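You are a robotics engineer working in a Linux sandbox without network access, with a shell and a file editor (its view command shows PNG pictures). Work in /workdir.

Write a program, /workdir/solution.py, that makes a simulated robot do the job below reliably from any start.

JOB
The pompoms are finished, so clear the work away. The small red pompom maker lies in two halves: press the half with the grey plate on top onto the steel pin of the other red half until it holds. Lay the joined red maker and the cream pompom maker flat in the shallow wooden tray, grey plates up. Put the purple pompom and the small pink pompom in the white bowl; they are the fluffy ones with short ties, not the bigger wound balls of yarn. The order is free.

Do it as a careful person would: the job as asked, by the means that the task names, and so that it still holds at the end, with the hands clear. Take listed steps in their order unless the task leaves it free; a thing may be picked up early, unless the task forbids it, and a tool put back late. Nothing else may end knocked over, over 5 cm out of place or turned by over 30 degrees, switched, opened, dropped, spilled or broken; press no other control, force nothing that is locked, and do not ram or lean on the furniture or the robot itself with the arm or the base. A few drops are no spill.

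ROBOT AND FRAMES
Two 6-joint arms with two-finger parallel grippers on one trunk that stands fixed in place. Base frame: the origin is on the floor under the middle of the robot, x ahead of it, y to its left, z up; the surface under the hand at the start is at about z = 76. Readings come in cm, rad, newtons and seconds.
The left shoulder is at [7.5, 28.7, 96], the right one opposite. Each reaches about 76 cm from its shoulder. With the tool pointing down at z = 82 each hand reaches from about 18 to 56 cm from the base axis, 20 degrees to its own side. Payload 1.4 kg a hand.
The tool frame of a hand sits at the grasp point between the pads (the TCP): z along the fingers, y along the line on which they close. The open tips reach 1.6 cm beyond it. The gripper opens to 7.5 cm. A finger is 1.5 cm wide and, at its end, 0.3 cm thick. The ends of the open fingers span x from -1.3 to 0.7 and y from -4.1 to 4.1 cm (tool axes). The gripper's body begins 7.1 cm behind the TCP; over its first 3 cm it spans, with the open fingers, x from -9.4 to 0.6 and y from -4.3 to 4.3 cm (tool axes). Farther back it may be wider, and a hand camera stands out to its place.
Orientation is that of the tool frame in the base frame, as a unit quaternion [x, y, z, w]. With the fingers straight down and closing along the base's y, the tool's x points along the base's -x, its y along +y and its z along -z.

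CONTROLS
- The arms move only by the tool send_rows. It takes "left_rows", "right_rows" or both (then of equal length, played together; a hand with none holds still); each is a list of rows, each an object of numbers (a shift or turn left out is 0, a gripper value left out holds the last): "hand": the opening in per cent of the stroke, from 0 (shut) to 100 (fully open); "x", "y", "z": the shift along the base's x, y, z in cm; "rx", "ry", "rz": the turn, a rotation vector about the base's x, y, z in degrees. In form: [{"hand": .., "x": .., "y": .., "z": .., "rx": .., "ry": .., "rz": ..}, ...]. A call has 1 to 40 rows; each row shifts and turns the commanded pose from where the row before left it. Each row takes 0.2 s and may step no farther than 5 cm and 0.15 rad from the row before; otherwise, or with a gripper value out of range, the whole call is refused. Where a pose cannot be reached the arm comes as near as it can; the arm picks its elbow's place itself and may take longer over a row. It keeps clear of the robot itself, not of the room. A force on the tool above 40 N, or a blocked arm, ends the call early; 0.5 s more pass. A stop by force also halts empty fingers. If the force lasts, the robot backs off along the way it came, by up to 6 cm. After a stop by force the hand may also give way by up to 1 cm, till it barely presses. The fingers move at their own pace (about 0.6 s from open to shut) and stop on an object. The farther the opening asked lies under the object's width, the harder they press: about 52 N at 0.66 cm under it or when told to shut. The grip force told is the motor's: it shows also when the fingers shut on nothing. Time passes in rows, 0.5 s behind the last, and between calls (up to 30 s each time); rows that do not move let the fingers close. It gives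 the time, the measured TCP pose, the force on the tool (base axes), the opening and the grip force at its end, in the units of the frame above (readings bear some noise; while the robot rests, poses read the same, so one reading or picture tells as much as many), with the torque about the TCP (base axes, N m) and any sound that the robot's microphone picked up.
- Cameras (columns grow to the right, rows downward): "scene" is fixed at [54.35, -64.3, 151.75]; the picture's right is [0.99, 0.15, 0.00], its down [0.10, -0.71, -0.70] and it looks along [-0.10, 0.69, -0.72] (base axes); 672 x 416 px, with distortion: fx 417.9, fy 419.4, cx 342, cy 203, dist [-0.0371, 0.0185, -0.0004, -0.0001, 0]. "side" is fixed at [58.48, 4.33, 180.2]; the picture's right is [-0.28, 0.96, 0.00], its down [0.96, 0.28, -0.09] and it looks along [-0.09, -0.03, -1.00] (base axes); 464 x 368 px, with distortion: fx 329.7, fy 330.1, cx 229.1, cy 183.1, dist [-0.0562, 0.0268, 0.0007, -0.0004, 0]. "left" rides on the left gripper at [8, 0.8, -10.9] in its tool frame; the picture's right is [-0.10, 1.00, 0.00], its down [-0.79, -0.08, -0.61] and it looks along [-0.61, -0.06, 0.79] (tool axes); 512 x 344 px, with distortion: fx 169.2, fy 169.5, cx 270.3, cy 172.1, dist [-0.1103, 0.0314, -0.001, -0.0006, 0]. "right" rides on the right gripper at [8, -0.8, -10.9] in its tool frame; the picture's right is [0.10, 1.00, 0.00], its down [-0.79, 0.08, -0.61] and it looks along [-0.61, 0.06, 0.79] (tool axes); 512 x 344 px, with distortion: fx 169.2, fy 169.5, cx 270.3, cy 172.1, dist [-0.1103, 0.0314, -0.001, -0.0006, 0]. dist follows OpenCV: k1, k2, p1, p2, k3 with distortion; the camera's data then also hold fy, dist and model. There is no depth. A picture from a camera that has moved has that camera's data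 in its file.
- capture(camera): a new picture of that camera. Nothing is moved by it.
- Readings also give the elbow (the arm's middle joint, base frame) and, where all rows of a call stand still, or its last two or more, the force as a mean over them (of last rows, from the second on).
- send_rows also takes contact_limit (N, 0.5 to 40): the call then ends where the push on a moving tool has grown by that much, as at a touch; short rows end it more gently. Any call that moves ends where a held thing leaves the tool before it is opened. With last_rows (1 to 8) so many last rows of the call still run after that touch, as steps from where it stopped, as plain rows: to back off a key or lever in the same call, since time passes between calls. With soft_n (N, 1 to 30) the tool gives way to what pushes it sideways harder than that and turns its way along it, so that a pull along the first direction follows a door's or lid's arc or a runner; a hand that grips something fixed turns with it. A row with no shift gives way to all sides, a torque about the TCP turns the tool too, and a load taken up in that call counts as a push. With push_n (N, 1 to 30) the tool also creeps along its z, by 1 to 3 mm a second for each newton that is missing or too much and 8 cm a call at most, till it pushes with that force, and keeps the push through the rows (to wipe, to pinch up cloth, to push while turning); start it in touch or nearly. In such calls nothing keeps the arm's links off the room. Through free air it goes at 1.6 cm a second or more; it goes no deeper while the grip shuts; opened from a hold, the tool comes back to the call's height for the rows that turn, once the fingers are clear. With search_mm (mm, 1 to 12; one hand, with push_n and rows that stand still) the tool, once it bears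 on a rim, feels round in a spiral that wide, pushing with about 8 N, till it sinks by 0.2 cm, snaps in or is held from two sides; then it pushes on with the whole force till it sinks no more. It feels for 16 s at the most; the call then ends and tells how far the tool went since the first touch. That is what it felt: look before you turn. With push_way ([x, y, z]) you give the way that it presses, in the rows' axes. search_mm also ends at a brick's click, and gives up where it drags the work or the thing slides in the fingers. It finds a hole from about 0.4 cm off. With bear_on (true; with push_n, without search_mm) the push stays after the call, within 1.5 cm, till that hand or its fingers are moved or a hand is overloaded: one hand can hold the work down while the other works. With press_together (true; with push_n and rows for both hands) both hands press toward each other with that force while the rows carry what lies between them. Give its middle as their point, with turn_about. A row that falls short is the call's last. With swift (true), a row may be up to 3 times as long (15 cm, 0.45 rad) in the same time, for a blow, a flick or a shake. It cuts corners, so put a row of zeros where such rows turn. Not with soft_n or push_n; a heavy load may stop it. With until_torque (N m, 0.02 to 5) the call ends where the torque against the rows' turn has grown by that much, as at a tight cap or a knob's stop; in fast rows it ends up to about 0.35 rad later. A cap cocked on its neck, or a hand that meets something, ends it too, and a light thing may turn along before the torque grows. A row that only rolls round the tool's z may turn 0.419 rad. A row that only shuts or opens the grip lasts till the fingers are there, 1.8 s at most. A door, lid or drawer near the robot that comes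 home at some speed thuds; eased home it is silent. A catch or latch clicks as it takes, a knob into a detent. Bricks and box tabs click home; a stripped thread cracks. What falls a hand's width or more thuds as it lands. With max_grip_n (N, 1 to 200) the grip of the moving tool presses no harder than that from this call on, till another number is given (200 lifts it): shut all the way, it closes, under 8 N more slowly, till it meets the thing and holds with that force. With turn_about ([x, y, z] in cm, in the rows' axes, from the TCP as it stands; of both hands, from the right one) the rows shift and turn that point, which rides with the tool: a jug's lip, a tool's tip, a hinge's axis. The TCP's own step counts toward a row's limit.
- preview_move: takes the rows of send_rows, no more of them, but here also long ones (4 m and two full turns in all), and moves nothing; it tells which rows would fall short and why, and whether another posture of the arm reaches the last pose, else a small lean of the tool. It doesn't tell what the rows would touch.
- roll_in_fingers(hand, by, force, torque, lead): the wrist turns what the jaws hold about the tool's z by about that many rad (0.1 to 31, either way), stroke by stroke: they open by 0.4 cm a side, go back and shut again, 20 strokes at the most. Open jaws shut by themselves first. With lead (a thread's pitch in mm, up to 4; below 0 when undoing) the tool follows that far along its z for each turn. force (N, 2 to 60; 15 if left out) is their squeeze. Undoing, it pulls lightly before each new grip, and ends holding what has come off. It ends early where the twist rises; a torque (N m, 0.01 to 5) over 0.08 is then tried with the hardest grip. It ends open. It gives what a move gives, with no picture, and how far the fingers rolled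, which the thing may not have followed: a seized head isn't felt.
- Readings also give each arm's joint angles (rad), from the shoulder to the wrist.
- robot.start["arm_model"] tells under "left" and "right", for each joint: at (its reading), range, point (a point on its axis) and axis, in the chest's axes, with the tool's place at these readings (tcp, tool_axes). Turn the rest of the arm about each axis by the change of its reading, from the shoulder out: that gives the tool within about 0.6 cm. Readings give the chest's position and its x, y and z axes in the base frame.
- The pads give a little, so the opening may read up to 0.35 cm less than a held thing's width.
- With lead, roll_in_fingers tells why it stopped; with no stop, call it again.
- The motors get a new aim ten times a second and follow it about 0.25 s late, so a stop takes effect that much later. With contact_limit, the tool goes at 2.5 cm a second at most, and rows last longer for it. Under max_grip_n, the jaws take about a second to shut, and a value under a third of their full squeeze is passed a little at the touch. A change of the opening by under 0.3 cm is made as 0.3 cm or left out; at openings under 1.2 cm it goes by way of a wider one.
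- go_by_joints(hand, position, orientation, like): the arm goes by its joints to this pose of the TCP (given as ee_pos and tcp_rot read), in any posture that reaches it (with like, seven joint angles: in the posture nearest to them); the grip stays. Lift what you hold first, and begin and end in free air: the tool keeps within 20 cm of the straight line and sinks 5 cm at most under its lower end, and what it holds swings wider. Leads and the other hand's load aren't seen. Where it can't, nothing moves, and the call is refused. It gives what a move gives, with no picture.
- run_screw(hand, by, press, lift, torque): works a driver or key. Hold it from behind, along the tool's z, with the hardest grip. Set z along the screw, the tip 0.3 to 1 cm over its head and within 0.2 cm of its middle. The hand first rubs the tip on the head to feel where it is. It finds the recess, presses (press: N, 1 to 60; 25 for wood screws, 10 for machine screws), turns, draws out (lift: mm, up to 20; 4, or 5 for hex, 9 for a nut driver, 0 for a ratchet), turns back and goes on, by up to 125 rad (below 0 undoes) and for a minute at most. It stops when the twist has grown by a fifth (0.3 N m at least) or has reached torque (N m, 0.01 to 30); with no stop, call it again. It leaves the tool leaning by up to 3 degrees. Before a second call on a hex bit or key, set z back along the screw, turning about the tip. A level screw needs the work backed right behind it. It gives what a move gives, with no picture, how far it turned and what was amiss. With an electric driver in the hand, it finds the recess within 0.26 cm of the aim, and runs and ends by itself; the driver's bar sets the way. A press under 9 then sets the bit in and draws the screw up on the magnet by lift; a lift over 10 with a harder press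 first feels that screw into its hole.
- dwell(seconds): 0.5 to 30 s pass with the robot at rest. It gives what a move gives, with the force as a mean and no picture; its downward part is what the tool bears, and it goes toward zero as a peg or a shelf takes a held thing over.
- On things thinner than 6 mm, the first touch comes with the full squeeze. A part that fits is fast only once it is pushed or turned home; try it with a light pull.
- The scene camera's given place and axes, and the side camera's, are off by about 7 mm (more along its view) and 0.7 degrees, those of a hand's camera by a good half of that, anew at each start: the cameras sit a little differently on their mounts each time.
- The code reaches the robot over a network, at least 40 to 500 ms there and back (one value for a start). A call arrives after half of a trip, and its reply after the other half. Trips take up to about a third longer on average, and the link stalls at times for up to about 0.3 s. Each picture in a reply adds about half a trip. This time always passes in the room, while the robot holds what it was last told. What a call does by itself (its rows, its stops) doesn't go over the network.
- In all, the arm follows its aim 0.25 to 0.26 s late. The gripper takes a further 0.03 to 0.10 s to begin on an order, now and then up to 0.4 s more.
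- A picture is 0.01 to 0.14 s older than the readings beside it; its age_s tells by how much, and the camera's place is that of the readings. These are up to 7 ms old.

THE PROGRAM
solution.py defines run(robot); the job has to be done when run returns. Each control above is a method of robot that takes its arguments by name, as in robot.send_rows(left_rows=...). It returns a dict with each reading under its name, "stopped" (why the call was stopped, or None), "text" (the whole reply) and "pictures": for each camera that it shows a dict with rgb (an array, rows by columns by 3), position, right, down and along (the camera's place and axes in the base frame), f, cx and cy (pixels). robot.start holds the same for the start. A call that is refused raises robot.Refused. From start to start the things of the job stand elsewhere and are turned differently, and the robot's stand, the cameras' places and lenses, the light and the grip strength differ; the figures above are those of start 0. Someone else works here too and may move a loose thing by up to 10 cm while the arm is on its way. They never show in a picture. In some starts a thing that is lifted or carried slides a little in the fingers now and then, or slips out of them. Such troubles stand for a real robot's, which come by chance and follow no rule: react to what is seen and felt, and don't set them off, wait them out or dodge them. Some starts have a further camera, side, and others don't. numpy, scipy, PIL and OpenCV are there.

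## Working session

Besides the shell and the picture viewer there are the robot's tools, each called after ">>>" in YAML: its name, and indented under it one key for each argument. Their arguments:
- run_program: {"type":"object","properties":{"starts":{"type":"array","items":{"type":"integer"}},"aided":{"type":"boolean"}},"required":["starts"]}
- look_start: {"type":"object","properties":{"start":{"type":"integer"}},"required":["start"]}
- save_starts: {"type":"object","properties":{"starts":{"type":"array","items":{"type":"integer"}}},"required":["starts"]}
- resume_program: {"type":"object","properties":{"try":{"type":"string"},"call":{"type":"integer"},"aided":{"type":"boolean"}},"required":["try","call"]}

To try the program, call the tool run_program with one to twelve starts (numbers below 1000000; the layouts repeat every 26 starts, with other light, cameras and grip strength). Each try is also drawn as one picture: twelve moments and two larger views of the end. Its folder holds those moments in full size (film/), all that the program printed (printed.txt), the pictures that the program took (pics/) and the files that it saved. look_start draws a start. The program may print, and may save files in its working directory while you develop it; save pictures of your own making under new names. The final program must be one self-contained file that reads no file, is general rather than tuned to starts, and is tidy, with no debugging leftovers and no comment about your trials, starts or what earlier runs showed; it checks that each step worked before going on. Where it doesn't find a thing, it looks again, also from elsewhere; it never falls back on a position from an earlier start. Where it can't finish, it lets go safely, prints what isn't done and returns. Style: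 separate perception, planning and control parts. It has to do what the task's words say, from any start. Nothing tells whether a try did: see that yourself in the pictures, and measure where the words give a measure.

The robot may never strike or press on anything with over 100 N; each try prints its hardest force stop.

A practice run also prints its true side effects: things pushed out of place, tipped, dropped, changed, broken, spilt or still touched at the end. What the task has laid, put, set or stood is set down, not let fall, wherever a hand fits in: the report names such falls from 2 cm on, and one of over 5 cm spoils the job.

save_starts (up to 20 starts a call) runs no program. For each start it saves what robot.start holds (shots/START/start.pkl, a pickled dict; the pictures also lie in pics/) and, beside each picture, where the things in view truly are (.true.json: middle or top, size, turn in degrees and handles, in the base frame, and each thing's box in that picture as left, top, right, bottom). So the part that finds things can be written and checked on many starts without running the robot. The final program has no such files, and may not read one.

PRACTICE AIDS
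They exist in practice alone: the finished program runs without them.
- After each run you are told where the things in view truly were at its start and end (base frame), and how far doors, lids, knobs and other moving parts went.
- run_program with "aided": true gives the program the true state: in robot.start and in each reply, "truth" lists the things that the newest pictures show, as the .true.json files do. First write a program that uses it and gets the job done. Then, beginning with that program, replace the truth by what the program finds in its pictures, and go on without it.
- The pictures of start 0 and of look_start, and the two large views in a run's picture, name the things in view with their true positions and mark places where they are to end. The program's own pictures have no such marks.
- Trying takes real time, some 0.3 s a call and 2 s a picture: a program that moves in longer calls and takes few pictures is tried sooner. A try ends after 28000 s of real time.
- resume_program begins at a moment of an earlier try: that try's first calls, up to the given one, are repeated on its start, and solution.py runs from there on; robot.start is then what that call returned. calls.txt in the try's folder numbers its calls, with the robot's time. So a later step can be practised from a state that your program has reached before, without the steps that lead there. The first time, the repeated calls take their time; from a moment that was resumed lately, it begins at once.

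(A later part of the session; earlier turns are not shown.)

```bash
cd /workdir && cat src/c_perception.py
```

```text
# ====================================================================================================== perception

LEAST_SCORE = 0.3


def camera_pose(picture):
    left, _, right = np.linalg.svd(np.array([picture[axis] for axis in ("right", "down", "along")], float).T)
    return Pose(left @ right, np.array(picture["position"], float))


class View:
    """A picture with its camera. Colours are taken relative to the table's wood, which removes any colour cast."""

    def __init__(self, picture, tool=None, mount=None, opening=FULL_OPENING, wood=None):
        self.tool = tool
        self.camera = camera_pose(picture) if tool is None else tool @ mount
        self.tilt_doubt = 0.005 if tool is None else 0.05
        self.lens = np.array([[picture["f"], 0, picture["cx"]], [0, picture.get("fy", picture["f"]), picture["cy"]],
                              [0, 0, 1.0]])
        self.distortion = np.array(picture.get("dist", np.zeros(5)), float)
        self.rgb = picture["rgb"]
        self.size = np.array(self.rgb.shape[1::-1])
        self.free = np.ones(self.rgb.shape[:2], np.uint8)
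        if tool is not None:
            for solid in hand_solids(opening):
                cv2.fillConvexPoly(self.free, cv2.convexHull(self.project(tool(solid)).round().astype(np.int32)), 0)
            self.free = cv2.erode(self.free, np.ones((5, 5), np.uint8))
        self.wood = self._wood_colour(wood)
        red, green, blue = cv2.split((self.rgb / self.wood).astype(np.float32))
        brightness = (red + green + blue) / 3
        self.channels = np.dstack([brightness, red - green, blue - green, (green - blue) / (brightness + 0.15)])

    def level(self, turn):
        """Put the hand's tilt right, once something that lies flat has shown it."""
        self.camera, self.tool = self.camera.turned(turn, self.tool.pos), self.tool.turned(turn)
        self.tilt_doubt = 0.015

    def _wood_colour(self, known):
        """The table's colour in this picture; what the camera has shown of it before keeps other things out."""
        pixels = np.mgrid[2:self.size[0]:5, 2:self.size[1]:5].reshape(2, -1).T
        colours = self.rgb[pixels[:, 1], pixels[:, 0]] + 1.0
        brightness = colours.mean(axis=1)
        hues = colours / brightness[:, None]
        wood = ((self.rays(pixels)[:, 2] < 0) & (self.free[pixels[:, 1], pixels[:, 0]] > 0)
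                & (np.abs(self.on_plane(pixels, TABLE_Z)[:, :2] - [55, 0]) < [30, 50]).all(axis=1)
                & (colours[:, 0] > 1.1 * colours[:, 2]) & (colours.max(axis=1) < 245))
        if known is not None:
            wood &= length(hues - known / known.mean()) < 0.07
        if wood.sum() < 50:
            return colours.mean(axis=0) if known is None else known
        return np.median(hues[wood], axis=0) * np.median(brightness[wood])

    def project(self, points):
        local = (np.asarray(points, float) - self.camera.pos) @ self.camera.rot
        x, y = np.moveaxis(local[..., :2] / np.maximum(local[..., 2:], 1e-3), -1, 0).clip(-4, 4)
        k1, k2, p1, p2, k3 = self.distortion
        r2 = x * x + y * y
        gain = 1 + r2 * (k1 + r2 * (k2 + r2 * k3))
        bent = np.stack([x * gain + 2 * p1 * x * y + p2 * (r2 + 2 * x * x),
                         y * gain + 2 * p2 * x * y + p1 * (r2 + 2 * y * y)], axis=-1)
        return bent * np.diag(self.lens)[:2] + self.lens[:2, 2]

    def rays(self, pixels):
        pixels = np.asarray(pixels, float)
        flat = cv2.undistortPointsIter(pixels.reshape(-1, 1, 2), self.lens, self.distortion, None, None, (3, 30, 1e-9))
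        return (np.c_[flat[:, 0], np.ones(len(flat))] @ self.camera.rot.T).reshape(pixels.shape[:-1] + (3,))

    def on_plane(self, pixels, z):
        rays = self.rays(pixels)
        return self.camera.pos + rays * ((z - self.camera.pos[2]) / (rays[..., 2:] - 1e-9))

    def scale(self, point):
        """Pixels to the centimetre at this point."""
        return self.lens[0, 0] / max((point - self.camera.pos) @ self.camera.normal, 1.0)

    def shows(self, pixels):
        inside = ((pixels > 2) & (pixels < self.size - 3)).all(axis=-1)
        index = np.where(inside[..., None], pixels, 0).round().astype(int)
        return inside & (self.free[index[..., 1], index[..., 0]] > 0)

    def sample(self, pixels):
        grid = np.atleast_3d(pixels if pixels.ndim == 3 else pixels[None]).astype(np.float32)
        values = cv2.remap(self.channels, grid, None, cv2.INTER_CUBIC, borderMode=cv2.BORDER_REPLICATE)
        return values.reshape(pixels.shape[:-1] + (-1,))


def ramp(value, zero, one):
    return np.clip((value - zero) / (one - zero), 0, 1)


def colour_share(channels, colour):
    """How clearly these channel values have the colour, from 0 to 1."""
    brightness = channels[..., 0]
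    red, blue = np.moveaxis(channels[..., 1:3] / (np.abs(brightness[..., None]) + 0.15), -1, 0)
    if colour == "red":
        return ramp(red, 0.1, 0.3) * ramp(blue, -0.14, -0.06) * ramp(blue - 0.3 * red, 0.12, 0.04)
    if colour == "pink":
        return ramp(red, 0.15, 0.3) * ramp(blue - 0.3 * red, 0.06, 0.16) * ramp(blue, 0.9, 0.7)
    if colour == "purple":
        return ramp(blue - red, 0.4, 0.7) * ramp(red, -0.12, -0.02)
    if colour == "grey":
        return ramp(blue - red, 0.05, 0.17) * ramp(red, 0.02, -0.04) * ramp(blue, 0.5, 0.35)
    if colour == "pale":
        return ramp(brightness, 0.6, 0.9) * ramp(np.abs(red), 0.3, 0.2)
    if colour == "orange":
        return ramp(red, 0.15, 0.3) * ramp(blue, 0.0, -0.1)
    return ramp(np.hypot(red, blue), 0.12, 0.07)


class Hull:
    """The outline of one convex piece in a picture."""

    def __init__(self, view, points):
        pixels = view.project(points)
        corners = cv2.convexHull(pixels.astype(np.float32), returnPoints=False).ravel()
        steps = np.roll(pixels[corners], -1, axis=0) - pixels[corners]
        self.corners = points[corners]
        self.lengths = length(steps) + 1e-9
        self.normals = steps[:, ::-1] * [1, -1] / self.lengths[:, None]
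        self.offsets = (self.normals * pixels[corners]).sum(axis=1)

    def distance(self, pixels):
        return (pixels @ self.normals.T - self.offsets).max(axis=1)

    def samples(self, spacing):
        ends = np.r_[0, np.cumsum(self.lengths)]
        count = int(np.clip(ends[-1] / spacing, 4, 300))
        places = (np.arange(count) + 0.5) * ends[-1] / count
        side = np.searchsorted(ends, places) - 1
        share = ((places - ends[side]) / self.lengths[side])[:, None]
        return self.corners[side] * (1 - share) + np.roll(self.corners, -1, axis=0)[side] * share, self.normals[side]


@dataclass
class Outline:
    """Points on the visible edges of a thing, with their outward normals in the picture and their kind of edge."""
    points: np.ndarray
    pixels: np.ndarray
    normals: np.ndarray
    edges: np.ndarray
    seen_share: float


def trace_pieces(view, pieces, pose, spacing):
    hulls = [Hull(view, pose(piece.points)) for piece in pieces]
    gap = min(1.5, 0.15 * view.scale(pose.pos))
    parts = []
    for piece, hull in zip(pieces, hulls):
        points, normals = hull.samples(spacing)
        pixels = view.project(points)
        edges = np.tile(np.array(piece.edge, float), (len(points), 1))
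        keep, lower = np.ones(len(points), bool), np.full(len(points), np.inf)
        for other, other_hull in zip(pieces, hulls):
            if other is piece or MARK in (piece.layer, other.layer):
                continue
            if other.layer >= piece.layer:
                keep &= other_hull.distance(pixels) > (gap / 2 if other.layer == piece.layer else 1.3 * gap)
            else:
                lower = np.minimum(lower, other_hull.distance(pixels))
        if piece.edge_on_lower:
            edges[lower < 0] = piece.edge_on_lower
        keep &= np.abs(lower) > gap
        parts.append((points[keep], pixels[keep], normals[keep], edges[keep]))
    return [np.vstack(column) for column in zip(*parts)]


def trace_strips(view, strips, pose):
    points = pose(strips.points)
    pixels = view.project(points)
    runs = view.project(pose(strips.points + 0.05 * strips.runs)) - pixels
    normals = runs[:, ::-1] * [1, -1] / (length(runs)[:, None] + 1e-9)
    widths = ((pixels - view.project(pose(strips.across))) * normals).sum(axis=1)
    facing = ((view.camera.pos - points) * (strips.facings @ pose.rot.T)).sum(axis=1) > 0
    keep = facing & (np.abs(widths) > np.where(strips.facings[:, 2] > 0, 1.5, 4.0))
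    return points[keep], pixels[keep], (normals * np.sign(widths)[:, None])[keep], strips.edges[keep]


def trace(view, shape, pose, hidden_by=(), spacing=1.5):
    points, pixels, normals, edges = (trace_strips(view, shape, pose) if isinstance(shape, Strips)
                                      else trace_pieces(view, shape, pose, spacing))
    seen = view.shows(pixels) & ((points - view.camera.pos) @ view.camera.normal > 1)
    for hull in hidden_by:
        seen &= hull.distance(pixels) > 2.5
    return Outline(points[seen], pixels[seen], normals[seen], edges[seen], seen.mean() if len(seen) else 0.0)


def find_edges(view, outline, reach, blur):
    """For each outline point, how far along its normal the best edge lies (pixels) and how clear it is (0 to 1)."""
    span = max(1, round(2 * blur))
    steps = np.arange(-reach - 1 - span / 2, reach + 1.01 + span / 2, 0.5)
    values = view.sample(outline.pixels[:, None] + steps[:, None] * outline.normals[:, None])
    profile = np.einsum("nsc,nc->ns", values, outline.edges)
    drop, steps = profile[:, :-2 * span] - profile[:, 2 * span:], steps[span:-span]
    best = 2 + np.argmax((drop * np.exp(-0.5 * (steps / reach) ** 2))[:, 2:-2], axis=1)
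    around = np.take_along_axis(drop, best[:, None] + np.arange(-2, 3), axis=1)
    weights = np.maximum(around - 0.35 * around[:, 2:3], 0) + 1e-9
    return steps[best] + weights @ np.linspace(-1, 1, 5) / weights.sum(axis=1), around[:, 2].clip(0, 1)


@dataclass
class Match:
    pose: Pose
    score: float
    seen_share: float


def fit_outline(view, shape, pose, prior, reaches, hidden_by=(), roughness=0.12):
    """Move the pose till the outline lies on the picture's edges. prior(pose) gives further errors, in deviations."""
    slack = max(0.8, roughness * min(view.scale(pose.pos), 15.0))
    for reach in reaches:
        outline = trace(view, shape, pose, hidden_by)
        if len(outline.points) < 12:
            return Match(pose, 0.0, 0.0)
        offsets, clarity = find_edges(view, outline, reach, slack / 3)
        targets = outline.pixels + offsets[:, None] * outline.normals
        local = pose.inverse()(outline.points)
        deviation = max(0.3, reach / 4)

        def errors(step, base):
            moved = base.turned(rotation(step[:3])).shifted(step[3:])
            return np.r_[((view.project(moved(local)) - targets) * outline.normals).sum(axis=1), prior(moved)]

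        for _ in range(3):
            now = errors(np.zeros(6), pose)
            slopes = np.array([(errors(1e-4 * axis, pose) - now) / 1e-4 for axis in np.eye(6)]).T
            weights = np.ones(len(now))
            weights[:len(local)] = clarity / (1 + (now[:len(local)] / (1.5 * deviation)) ** 2) / (4 * deviation ** 2)
            step = -np.linalg.solve(slopes.T @ (weights[:, None] * slopes) + 1e-3 * np.eye(6), slopes.T @ (weights * now))
            pose = pose.turned(rotation(step[:3])).shifted(step[3:])
    outline = trace(view, shape, pose, hidden_by)
    if len(outline.points) < 12:
        return Match(pose, 0.0, 0.0)
    offsets, clarity = find_edges(view, outline, max(2.0, slack), slack / 3)
    return Match(pose, float(np.mean(clarity * np.exp(-0.5 * (offsets / slack) ** 2))), outline.seen_share)


def find_mount(picture, tool, opening):
    """Where a hand's camera really sits in the tool's frame, told by the outline of the fingers."""
    view = View(picture)
    fingers = [Piece(solid, 0, SHADED_EDGE) for solid in finger_solids(opening, FINGER_SECTIONS[:4])]
    match = fit_outline(view, fingers, tool, near_prior(tool, 0.002, 0.4), (10, 10, 7, 4, 3, 2, 2))
    return (match.pose if match.score > 0.2 else tool).inverse() @ view.camera


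def near_prior(expected, turn, shift):
    return lambda pose: np.r_[rotation_vector(expected.rot.T @ pose.rot) / turn,
                              expected.rot.T @ (pose.pos - expected.pos) / shift]


def align_roughly(view, kind, pose, span, yaws, hidden_by=()):
    """Try shifts of up to span (cm) at each yaw, and give the pose whose outline has the most contrast."""
    middle = pose.pos + kind.height / 2 * UP
    scale = view.scale(middle)
    step = max(1.0, 0.17 * scale)
    count = int(min(span * scale / step, 9)) + 1
    shifts = step * np.mgrid[-count:count + 1, -count:count + 1].reshape(2, -1).T
    best_contrast, best = -np.inf, pose
    for yaw in yaws:
        turned = Pose.flat(*pose.pos, yaw)
        outline = trace(view, kind.shape, turned, hidden_by, spacing=2 * step)
        if len(outline.points) < 8:
            continue
        pixels = outline.pixels + shifts[:, None]
        across = view.sample(pixels - step * outline.normals) - view.sample(pixels + step * outline.normals)
        contrast = np.einsum("snc,nc->sn", across, outline.edges).clip(-0.5, 2.0).mean(axis=1)
        if contrast.max() > best_contrast:
            place = view.on_plane(view.project(middle) + shifts[contrast.argmax()], middle[2])
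            best_contrast, best = contrast.max(), turned.shifted(place - middle)
    return best


def resting_prior(view, start):
    """A thing rests on the table, as far as the camera's place is known. A hand's camera errs about the fingertips."""
    foot, doubt = (start.pos, 0.2) if view.tool is None else (np.r_[view.tool.pos[:2], start.pos[2]], 0.5)
    return lambda pose: np.r_[pose.normal[:2] / view.tilt_doubt, pose.normal @ (pose.pos - foot) / doubt,
                              wrap(pose.yaw - start.yaw) / 0.5, (pose.pos - start.pos) / 3.0]


@dataclass
class Sighting:
    """A thing found in a picture. The turn about the fingertips, which set it upright, is a hand's error of tilt."""
    pose: Pose
    score: float
    turn: np.ndarray


def share_at(view, pixels, colour, hidden_by=(), unseen=1.0):
    seen = view.shows(pixels)
    for hull in hidden_by:
        seen &= hull.distance(pixels) > 1
    return colour_share(view.sample(pixels[seen]), colour).mean() if seen.any() else unseen


def colour_fit(view, kind, pose, hidden_by=()):
    """Whether the thing's colours are where they belong and end where it ends, unlike those of a bigger thing."""
    fit = np.prod([ramp(share_at(view, view.project(pose(points)), colour, hidden_by), 0.15, 0.55)
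                   for colour, points in kind.swatches])
    for colour in kind.confined:
        outline = trace(view, kind.shape, pose, hidden_by)
        beyond = outline.pixels + outline.normals * (0.4 * view.scale(pose.pos) + 0.8)
        fit *= ramp(share_at(view, beyond, colour, [*hidden_by, *cover(view, kind, pose)], 0.0), 0.6, 0.2)
    return fit


def match_resting(view, kind, guess, span, yaws, hidden_by=()):
    if kind is TRAY and view.tool is not None:
        start, reaches = guess, (30, 24, 18, 12, 8, 5, 3, 2)
    else:
        start = align_roughly(view, kind, guess, span, yaws, hidden_by)
        wide = np.clip(0.55 * view.scale(start.pos), 2.5, 8.0)
        reaches = (wide, 0.75 * wide + 0.5, 0.4 * wide + 1.2, 2.0, 2.0)
    roughness = 0.3 if kind.form == "pompom" else 0.12
    match = fit_outline(view, kind.shape, start, resting_prior(view, start), reaches, hidden_by, roughness)
    raw = match.pose
    turn = uprighting(raw.normal)
    level = raw.turned(turn, None if view.tool is None else view.tool.pos)
    plausible = ramp(raw.tilt, 0.3, 0.18) * ramp(abs(level.pos[2] - guess.pos[2]), 2.5, 1.5)
    seen_enough = ramp(match.seen_share, *((0.3, 0.9) if view.tool is None else (0.12, 0.35)))
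    score = match.score * colour_fit(view, kind, raw, hidden_by) * seen_enough * plausible
    yaw = 0.0 if kind.half_length == 0 else guess.yaw + wrap(level.yaw - guess.yaw, np.pi)
    return Sighting(Pose.flat(*level.pos, yaw), float(score), turn)


class TopView:
    """A picture laid out flat, at some height over the part of the table that the arms can reach."""
    STEP = 0.3
    GRID = np.moveaxis(np.mgrid[12:84:STEP, -62:62:STEP], 0, -1)

    def __init__(self, view, height):
        self.points = np.dstack([self.GRID, np.full(self.GRID.shape[:2], TABLE_Z + height)])
        pixels = view.project(self.points)
        sight = self.points - view.camera.pos
        fine_enough = length(sight) < view.lens[0, 0] / 2.2
        self.seen = (view.shows(pixels) & (sight @ view.camera.normal > 1) & fine_enough).astype(np.float32)
        self.channels = view.sample(pixels)

    def mean_in_ring(self, values, inner, outer):
        half = int(outer / self.STEP) + 1
        distance = self.STEP * length(np.moveaxis(np.mgrid[-half:half + 1, -half:half + 1], 0, -1))
        kernel = ((distance >= inner) & (distance <= outer)).astype(np.float32)
        total = cv2.filter2D((values * self.seen).astype(np.float32), -1, kernel, borderType=cv2.BORDER_CONSTANT)
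        seen = cv2.filter2D(self.seen, -1, kernel, borderType=cv2.BORDER_CONSTANT)
        return total / np.maximum(seen, 0.6 * kernel.sum())

    def peaks(self, response, least, apart, count):
        response, found = response.copy(), []
        while len(found) < count and response.max() > least:
            found.append(np.unravel_index(response.argmax(), response.shape))
            response[length(self.GRID - self.GRID[found[-1]]) < apart] = 0
        return found


def blob_guesses(view, kind):
    """Places where a patch of the thing's colour and about its size stands out."""
    colour, points = ("red", [kind.middle]) if kind in (PLATE_HALF, RED_MAKER) else kind.swatches[0]
    top = TopView(view, points[0][2])
    share = colour_share(top.channels, colour)
    response = top.mean_in_ring(share, 0, kind.radius) - top.mean_in_ring(share, kind.radius + 1.0, kind.radius + 2.5)
    return [Pose.flat(*top.GRID[peak], TABLE_Z) for peak in top.peaks(response, 0.12, kind.radius + 2.0, 5)]


def tray_guesses(view):
    """Poses at which the brightness drops outward along all four sides of the tray's rim."""
    top = TopView(view, TRAY.height)
    brightness = cv2.GaussianBlur(np.log(np.abs(top.channels[..., 0]) + 0.15), (0, 0), 1.2)
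    slope = np.dstack(np.gradient(brightness)) * cv2.erode(top.seen, np.ones((5, 5)))[..., None]
    yaws, responses = np.arange(0, np.pi, np.radians(3)), []
    half = int(length(TRAY_OUTER) / top.STEP) + 2
    for yaw in yaws:
        corners = Pose.flat(0, 0, 0, yaw)(prism(rectangle(*TRAY_OUTER), 0.0))[:, :2]
        sides = []
        for a, b in zip(corners, np.roll(corners, -1, axis=0)):
            kernel = np.zeros((2 * half + 1, 2 * half + 1), np.float32)
            cv2.line(kernel, *(tuple(int(v) for v in (half + end[::-1] / top.STEP).round()) for end in (a, b)), 1.0)
            inward = -(a + b) / length(a + b)
            rise = (slope @ inward / 0.04).clip(0, 1).astype(np.float32)
            sides.append(cv2.filter2D(rise, -1, kernel / kernel.sum(), borderType=cv2.BORDER_CONSTANT))
        responses.append(np.mean(sides, axis=0) - 0.25 * np.std(sides, axis=0))
    best = np.argmax(responses, axis=0)
    return [Pose.flat(*top.GRID[peak], TABLE_Z, yaws[best[peak]])
            for peak in top.peaks(np.max(responses, axis=0), 0.35, 4.0, 3)]


def search(view, kind, hidden_by=()):
    """All that may be this kind of thing in the picture."""
    if kind is TRAY:
        return [refind(view, kind, guess, hidden_by) for guess in tray_guesses(view)]
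    yaws = np.arange(0, np.pi, np.pi / 15) if kind.form == "maker" else [0.0]
    return [match_resting(view, kind, guess, 1.5, yaws, hidden_by) for guess in blob_guesses(view, kind)]


def apart(one, other):
    return length((one.pos - other.pos)[:2])


def refind(view, kind, expected, hidden_by=()):
    """The thing at about its expected pose."""
    turns = np.radians([0, -3, 3, -7, 7, -13, 13]) if kind.half_length else np.zeros(1)
    return match_resting(view, kind, expected, 1.5, expected.yaw + turns, hidden_by)


def find_near(view, kind, expected, hidden_by=()):
    """The thing in a hand's picture, where it is expected or where it has been moved to; None if it does not show."""
    best = refind(view, kind, expected, hidden_by)
    if best.score < 0.55:
        others = [sighting for sighting in search(view, kind, hidden_by) if apart(sighting.pose, expected) < 18]
        best = max([best] + others, key=lambda sighting: sighting.score)
        if kind.half_length:
            best.pose = Pose.flat(*best.pose.pos, expected.yaw + wrap(best.pose.yaw - expected.yaw, np.pi))
    return best if best.score > (0.45 if kind.form == "maker" else LEAST_SCORE) else None


def most_likely(views, found, weight):
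    """The pose that the views agree on best, taken from the steepest of those that show it well; None if none does."""
    def backing(pose):
        return [max([other.score for other in others if apart(other.pose, pose) < 6], default=0.0) for others in found]

    def worth(pose):
        scores = backing(pose)
        return weight(pose) * (max(scores) + sum(scores)) / 2

    rated = [(view, sighting) for view, sightings in zip(views, found) for sighting in sightings]
    best = max((sighting.pose for _, sighting in rated), key=worth, default=None)
    if best is None or worth(best) < LEAST_SCORE:
        return None
    good = [(view, sighting.pose) for view, sighting in rated
            if apart(sighting.pose, best) < 6 and sighting.score > 0.7 * max(backing(best))]
    return min(good, key=lambda pair: apart(pair[0].camera, pair[1]) / (pair[0].camera.pos[2] - TABLE_Z))[1]


def bareness(views):
    """A function that tells how surely the table is bare round a point, from 0 to 1."""
    tops = [TopView(view, 0.0) for view in views]
    bare = np.max([top.mean_in_ring(colour_share(top.channels, "wood"), 0, 5.0) for top in tops], axis=0)
    return lambda point: bare[tuple(((point[:2] - TopView.GRID[0, 0]) / TopView.STEP).round().astype(int))]


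def cover(view, kind, pose):
    """The parts of the picture that a thing hides."""
    return [Hull(view, pose(piece.points)) for piece in kind.shape if piece.layer != MARK]


def find_hold(view, kind, hold):
    """The hold as the hand's own picture shows it, after any sliding; None if the thing is not between the fingers."""
    expected = view.tool @ hold.inverse()
    if kind.form == "pompom":
        colour, points = kind.swatches[0]
        return hold if share_at(view, view.project(expected(points)), colour, unseen=0.0) > 0.35 else None
    best = fit_outline(view, kind.shape, expected, None, ())
    starts = [((0, 0, 0), (3, 2, 2))] + [((x, 0, z), (7, 5, 3, 2, 2)) for z in (0, 0.8) for x in (0, 0.7, -0.7)]
    for slide, reaches in starts:
        start = expected.shifted(view.tool.rot @ slide)
        match = fit_outline(view, kind.shape, start, near_prior(start, 0.08, 0.4), reaches)
        if match.score > best.score + 0.06:
            best = match
        if best.score > 0.65:
            break
    return best.pose.inverse() @ view.tool if best.score > LEAST_SCORE else None


def find_beneath(view, pin, plate):
    """The pin half, mostly hidden by the plate half that is held above it."""
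    return fit_outline(view, PIN_HALF.shape, pin, near_prior(pin, 0.015, 0.3), (6, 4, 3, 2, 2),
                       cover(view, PLATE_HALF, plate))
```

```bash
cd /workdir && cat src/d_planning.py
```

```text
# ======================================================================================================== planning
# A world maps each kind of thing to its pose. A hold is the pose of the tool in the frame of the thing it grips.

HOVER = 8.0
DETOUR_COST = 3.0
AZIMUTHS = np.radians(np.arange(0, 360, 15))
LEANS = np.radians([0, -15, 10, 20, 28, 35, 41, 46, 50, 53, 56])


def tool_rotation(azimuth, lean):
    """Fingers that close level and lean from straight down toward the azimuth, with the camera behind them."""
    return rotation(azimuth * UP) @ rotation([0, -lean, 0]) @ np.diag([-1.0, 1.0, -1.0])


def stack(poses):
    return np.array([pose.rot for pose in poses]), np.array([pose.pos for pose in poses])


class Reach:
    """Which tool poses an arm can take: it turns on its base, bends in one plane, and swings and rolls its wrist."""
    JOINTS = [0, 1, 3, 4, 5, 6]

    def __init__(self, start, side):
        model = start["arm_model"][side]
        chest = Pose(np.array(start["chest axes"], float).T, np.array(start["chest position"], float))
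        tool = chest @ Pose(np.array(model["tool_axes"], float).T, np.array(model["tcp"], float))
        base, shoulder, elbow, pitch, swing, _ = chest(model["point"])[self.JOINTS]
        axes = np.array(model["axis"], float)[self.JOINTS] @ chest.rot.T
        wrist = swing + axes[4] * (axes[4] @ (pitch - swing))
        self.base = base * [1, 1, 0]
        self.shoulder = np.array([length((shoulder - base)[:2]), shoulder[2]])
        self.links = length(np.diff([shoulder, elbow, pitch, wrist], axis=0))
        self.wrist = tool.inverse()(wrist)
        level = np.cross(UP, wrist - base)
        senses = np.sign((axes * [UP, level, level, level, np.cross(level, wrist - pitch), tool.normal]).sum(axis=1))
        leeway = (np.array(model["range"]).T - model["at"])[:, self.JOINTS]
        self.limits = self._angles(*stack([tool]))[0] + np.sort(senses * leeway, axis=0)

    def _angles(self, rots, places):
        upper, fore, last = self.links
        wrist = places + rots @ self.wrist - self.base
        bearing = heading(wrist)
        outward = np.c_[np.cos(bearing), np.sin(bearing), np.zeros(len(bearing))]
        fingers = rots[:, :, 2]
        dip = np.arctan2(-fingers[:, 2], (fingers * outward).sum(axis=1))
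        swing = np.arcsin(np.clip((fingers * np.cross(outward, UP)).sum(axis=1), -1, 1))
        across = np.einsum("ni,nij->nj", -np.sin(dip)[:, None] * outward - np.cos(dip)[:, None] * UP, rots)
        span = np.c_[length(wrist[:, :2]) - last * np.cos(dip), wrist[:, 2] + last * np.sin(dip)] - self.shoulder
        bend = np.arccos(np.clip((length(span) ** 2 - upper ** 2 - fore ** 2) / (2 * upper * fore), -1, 1))
        upper_dip = -heading(span) - np.arctan2(fore * np.sin(bend), upper + fore * np.cos(bend))
        angles = np.c_[bearing, upper_dip, bend, dip - upper_dip - bend, swing, -heading(across)]
        return angles, upper + fore - length(span)

    def slack(self, rots, places):
        """About how far each pose is from the end of the arm's reach; below zero beyond it."""
        angles, stretch = self._angles(rots, places)
        return np.minimum(stretch, 15 * np.minimum(angles - self.limits[0], self.limits[1] - angles).min(axis=1))

    def distance(self, point):
        return length((point - self.base)[..., :2])

    def pose(self, radius, bearing, z, lean):
        return Pose(tool_rotation(bearing, lean), self.base + radius * along(bearing) + z * UP)


def gap(kind, pose, points):
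    """How far the points are from a thing, which counts as solid down to the table; below zero inside it."""
    local = (points - pose.pos) @ pose.rot
    flat, above = local[..., :2], local[..., 2] - kind.height
    if kind.form == "pompom":
        return np.hypot(length(flat), np.maximum(local[..., 2] - kind.grip_height, 0)) - 0.8 * kind.radius
    if kind is TRAY:
        aside = np.maximum((np.abs(flat) - TRAY_OUTER).max(axis=-1), (TRAY_INNER - np.abs(flat)).min(axis=-1))
    elif kind is BOWL:
        inside = np.interp(local[..., 2], BOWL_INSIDE[:, 1], BOWL_INSIDE[:, 0])
        aside = np.maximum(length(flat) - kind.radius, 0.85 * (inside - length(flat)))
    else:
        bar = length(np.maximum(np.abs(flat) - [kind.half_length - 0.8, 0], 0)) - 0.8
        aside = np.minimum(length(flat) - kind.radius, bar)
    return np.where((aside > 0) & (above > 0), np.hypot(aside, above), np.maximum(aside, above))


def clearance(rots, places, points, obstacles):
    """For each pose, the least gap between its points and the obstacles."""
    spread = points @ rots.transpose(0, 2, 1) + places[:, None]
    gaps = [gap(kind, pose, spread).min(axis=1) for kind, pose in obstacles.items()]
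    return np.min(gaps + [np.full(len(places), np.inf)], axis=0)


def height_over_table(rots, places, points):
    return (rots[:, 2] @ points.T).min(axis=1) + places[:, 2] - TABLE_Z


def without(world, *kinds):
    return {kind: pose for kind, pose in world.items() if kind not in kinds}


def hand_points(opening):
    depths, least, thickness = np.array(FINGER_SECTIONS[::-1]).T
    fingers = [[x, side * (opening / 2 + np.interp(z, depths, thickness)), z]
               for z in np.linspace(depths[0], depths[-1], 8) for side in (1, -1)
               for x in np.linspace(np.interp(z, depths, least), FINGER_EDGE, 3)]
    palm = [[x, y, -5.5] for x in (-9.4, -4.3, FINGER_EDGE) for y in (-2.0, 2.0)]
    return np.vstack([fingers, palm, camera_points()])


def camera_points():
    box = np.array(list(itertools.product((-1.2, 1.2), (-2.0, 0.0, 2.0), (-1.2, 1.2)))) + CAMERA_BOX
    return np.vstack([box, CAMERA_BOX * [0.5, 1, 1]])


def body_points(kind):
    if kind.form == "pompom":
        return lathe([(0.5 * kind.radius, 0.0), (kind.radius, kind.grip_height)], count=8)
    ends = [(side * kind.half_length * share, y) for side in (1, -1) for share in (0.75, 1.0) for y in (-0.7, 0.7)]
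    return np.vstack([circle(kind.radius, 0.0, count=12), prism(ends, 0.0)])


def loose_opening(kind):
    """An opening that is just clear of the thing."""
    return min(FULL_OPENING, 2 * kind.radius + (0.3 if kind.form == "pompom" else 1.2))


def posture_costs(reach, tools, opening, obstacles, lean_weight=3.0):
    """What speaks against each of these tool poses: little reach to spare, a strong lean, things close by."""
    rots, places = stack(tools)
    slack = np.minimum(reach.slack(rots, places), reach.slack(rots, places + HOVER * UP) + 0.8)
    room = height_over_table(rots, places, camera_points()) - 0.3
    usable = (slack > 1.0) & (room > 0.3)
    room[usable] = np.minimum(room[usable], clearance(rots[usable], places[usable], hand_points(opening), obstacles))
    lean = np.arccos(np.clip(-rots[:, 2, 2], -1, 1))
    costs = 0.5 * np.maximum(3.5 - slack, 0) ** 2 + lean_weight * lean ** 2 + 2 * np.maximum(1.8 - room, 0) ** 2
    return np.where(usable & (room > 0.0), costs, np.inf)


def make_hold(kind, azimuth, lean, shortfall=0.0):
    rot = tool_rotation(azimuth, lean)
    tip_z, tip_x, _ = FINGER_SECTIONS[0]
    depth = kind.grip_depth - shortfall
    place = kind.middle + 0.4 * shortfall * UP - rot @ [-0.44 * depth, 0, tip_z - depth]
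    lowest = min((place + rot @ [x, 0, tip_z])[2] for x in (tip_x, FINGER_EDGE))
    return Pose(rot, place + max(0.15 - lowest, 0) * UP)


def possible_holds(kind):
    """Pairs of a hold and its cost. A maker is taken by its ring, clear of its hinges; a far pompom by the tips."""
    if kind.form == "pompom":
        return [(make_hold(kind, azimuth, lean, shortfall), 2.5 * shortfall ** 2)
                for azimuth in AZIMUTHS for lean in LEANS for shortfall in (0.0, 0.5, 1.0)]
    return [(make_hold(kind, end + askew, lean), 6 * askew ** 2)
            for end in (0, np.pi) for askew in np.radians(np.arange(-40, 41, 10)) for lean in LEANS
            if abs(askew) < 0.45 + 0.5 * lean]


@dataclass
class Berths:
    """Poses in which a thing may be put down, each with a cost. The host is what it is put in or on, if anything."""
    host: Kind
    poses: list
    costs: np.ndarray


def free_berths(world, kind, host, poses, costs, wanted, least):
    room = clearance(*stack(poses), body_points(kind), without(world, kind))
    costs = costs + 2 * np.maximum(wanted - room, 0) ** 2
    keep = np.flatnonzero(room > least)
    return Berths(host, [poses[index] for index in keep], costs[keep])


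def tray_berths(world, kind):
    """Places toward either end of the tray, which leaves the other end for the other maker."""
    spots = [(side * x, y) for side in (1, -1) for x in (4.0, 5.0, 6.0, 7.0) for y in (-3.0, -1.5, 0.0, 1.5, 3.0)]
    poses = [world[TRAY] @ Pose.flat(x, y, TRAY_FLOOR, yaw) for x, y in spots for yaw in AZIMUTHS]
    costs = np.repeat([0.3 * (abs(x) - 6) ** 2 + 0.05 * y ** 2 for x, y in spots], len(AZIMUTHS))
    return free_berths(world, kind, TRAY, poses, costs, wanted=2.2, least=0.7)


def rest_height(world, kind, point):
    """How high a pompom's foot comes to rest over this point of the bowl, on the bowl or on the other pompom."""
    bowl, size = world[BOWL], kind.grip_height
    radii = np.linspace(0, BOWL_INSIDE[-1, 0], 30)
    aside = np.abs(radii - length((point - bowl.pos)[:2]))
    floor = np.interp(radii, *BOWL_INSIDE.T)
    heights = [bowl.pos[2] + (floor + np.sqrt(np.maximum(size ** 2 - aside ** 2, 0)))[aside < size].max()]
    for other, pose in without(world, kind).items():
        apart, touching = length((point - pose.pos)[:2]), size + other.grip_height
        if other.form == "pompom" and apart < touching:
            heights.append(pose(other.middle)[2] + np.sqrt(touching ** 2 - apart ** 2))
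    return max(heights) - size


def bowl_berths(world, kind):
    """Places low in the bowl, somewhat off its middle so that both pompoms lie side by side."""
    poses, costs = [], []
    for radius, angle in itertools.product((1.2, 2.2, 3.2), AZIMUTHS[::3]):
        point = world[BOWL].pos + radius * along(angle)
        height = rest_height(world, kind, point)
        for spare in (0.0, 0.6, 1.2):
            poses.append(Pose.flat(*point[:2], height + spare))
            costs.append(1.5 * (height - world[BOWL].pos[2]) + 2.5 * spare)
    return Berths(BOWL, poses, np.array(costs))


def pin_berths(world):
    """The plate half seated on the pin half, in line with it."""
    return Berths(PIN_HALF, [world[PIN_HALF] @ Pose.flat(0, 0, JOINED_LIFT, yaw) for yaw in (0, np.pi)], np.zeros(2))


def table_berths(world, kind, taker, bareness):
    """Free places on the table from which the taker's arm can easily take the thing."""
    spots = [np.array([x, y, TABLE_Z]) for x in range(30, 49, 3) for y in range(-21, 22, 3)]
    poses, costs = [], []
    for spot in spots:
        if TRAY in world and (np.abs(world[TRAY].inverse()(spot)[:2]) < TRAY_OUTER).all():
            continue
        for askew in np.radians([0] if kind.form == "pompom" else [-40, -20, 0, 20, 40, 140, 160, 180, 200, 220]):
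            poses.append(Pose.flat(*spot, heading(spot - taker.base) + askew))
            costs.append(0.03 * (taker.distance(spot) - 39) ** 2 + 0.04 * length(spot - world[kind].pos)
                         + np.sin(askew) ** 2 + 15 * (1 - bareness(spot)))
    return free_berths(world, kind, None, poses, np.array(costs), wanted=4.5, least=2.0)


@dataclass
class Placement:
    cost: float
    berth: Pose = None
    tool: Pose = None


def plan_placement(reach, world, kind, hold, berths, near=None):
    """The best berth and tool pose for a thing held so. A maker keeps its lean; a pompom may be turned any way."""
    if not berths.poses:
        return Placement(np.inf)
    if kind.form == "pompom":
        middle = hold.inverse()(kind.middle)
        rots = [tool_rotation(azimuth, lean) for azimuth in AZIMUTHS for lean in LEANS]
        tools = [Pose(rot, berth(kind.middle) - rot @ middle) for berth in berths.poses for rot in rots]
    else:
        tools = [berth @ hold for berth in berths.poses]
    each = len(tools) // len(berths.poses)
    if berths.host is PIN_HALF:
        costs = posture_costs(reach, tools, loose_opening(kind), without(world, kind, PIN_HALF), lean_weight=30.0)
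    else:
        costs = posture_costs(reach, tools, loose_opening(kind), without(world, kind))
    costs += np.repeat(berths.costs, each) + change_costs(tools, near)
    best = costs.argmin()
    return Placement(costs[best], berths.poses[best // each], tools[best])


def change_costs(tools, near):
    """A slight preference for staying near the tool's present pose."""
    if near is None:
        return 0.0
    rots, places = stack(tools)
    turn = np.arccos(np.clip(((rots * near.rot).sum(axis=(1, 2)) - 1) / 2, -1, 1))
    return 1.5 * turn + 0.1 * length((places - near.pos)[:, :2])


@dataclass
class Transfer:
    """Which arm takes a thing by which hold, and the berth that it can then put it in."""
    cost: float
    side: str = None
    hold: Pose = None
    berth: Pose = None


def plan_transfer(reaches, world, kind, berths, near=None):
    """The best hold with which one arm can both take the thing and put it in one of the berths."""
    holds, hold_costs = zip(*possible_holds(kind))
    tools = [world[kind] @ hold for hold in holds]
    best = Transfer(np.inf)
    for side, reach in reaches.items():
        costs = posture_costs(reach, tools, FULL_OPENING, without(world, kind)) + hold_costs + change_costs(tools, near)
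        for index in np.argsort(costs)[:1 if kind.form == "pompom" else None]:
            if costs[index] >= best.cost:
                break
            placement = plan_placement(reach, world, kind, holds[index], berths)
            if costs[index] + placement.cost < best.cost:
                best = Transfer(costs[index] + placement.cost, side, holds[index], placement.berth)
    return best


@dataclass
class Errand:
    """A thing to move: to its goal, or, given a taker, to a place on the table that suits the taker's arm."""
    kind: Kind
    taker: Reach = None
    bareness: object = None

    def berths(self, world):
        if self.taker:
            return table_berths(world, self.kind, self.taker, self.bareness)
        if self.kind is PLATE_HALF:
            return pin_berths(world)
        return (tray_berths if HOMES[self.kind] is TRAY else bowl_berths)(world, self.kind)

    def plan(self, reaches, world, near=None):
        return plan_transfer(reaches, world, self.kind, self.berths(world), near)


def choose_errand(reaches, world, kind, bareness):
    """Take the thing straight to its goal, or first bring it or the pin half nearer; None if neither can be done."""
    direct = Errand(kind)
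    best, least = direct, direct.plan(reaches, world).cost
    for moved, taker in itertools.product([kind, PIN_HALF] if kind is PLATE_HALF else [kind], reaches.values()):
        if least < DETOUR_COST:
            break
        detour = Errand(moved, taker, bareness)
        first = detour.plan(reaches, world)
        if DETOUR_COST + first.cost < least:
            cost = DETOUR_COST + first.cost + min(direct.plan(reaches, {**world, moved: first.berth}).cost, 100.0)
            if cost < least:
                best, least = detour, cost
    return best if np.isfinite(least) else None


def lookouts(reach):
    """Poses high over the table from which a hand's camera sees other parts of it."""
    inward = -np.sign(reach.base[1])
    return [reach.pose(32.0, inward * bearing, TABLE_Z + 20, 0.0) for bearing in (0.1, 0.55, 0.9)]


def swing_path(reach, start, goal):
    """Poses from start to goal that swing about the arm's base and never turn the wrist through its stop."""
    polar, leans = [], []
    for pose in (start, goal):
        bearing = heading(pose.pos - reach.base)
        azimuth = bearing + wrap(heading(pose.rot[:, 1]) - np.pi / 2 - bearing)
        polar.append(np.array([reach.distance(pose.pos), bearing, pose.pos[2], azimuth]))
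        leans.append(rotation(-azimuth * UP) @ pose.rot)
    change, tip = polar[1] - polar[0], rotation_vector(leans[1] @ leans[0].T)
    count = 2 + int(max(length(goal.pos - start.pos) / 2.0, abs(change[3]) / 0.09, length(tip) / 0.09))
    path = []
    for share in np.linspace(0, 1, count):
        radius, bearing, z, azimuth = polar[0] + share * change
        path.append(Pose(rotation(azimuth * UP) @ rotation(share * tip) @ leans[0],
                         reach.base + radius * along(bearing) + z * UP))
    return path


def plan_route(reach, start, goal, points, obstacles, margin):
    """The swing from start to goal, raised no more than it takes to keep the points clear of table and things."""
    path = swing_path(reach, start, goal)
    rots, places = stack(path)
    lifts = np.maximum(margin - height_over_table(rots, places, points), 0)
    for _ in range(30):
        lifts += 0.5 * (clearance(rots, places + lifts[:, None] * UP, points, obstacles) < margin)
    apart = np.abs(np.subtract.outer(np.arange(len(path)), np.arange(len(path))))
    lifts = (lifts - np.maximum(apart - 2, 0)).max(axis=1)
    raised = [pose.shifted(lift * UP) for pose, lift in zip(path, lifts)]
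    return raised[:1] + raised + raised[-1:] + [goal]
```

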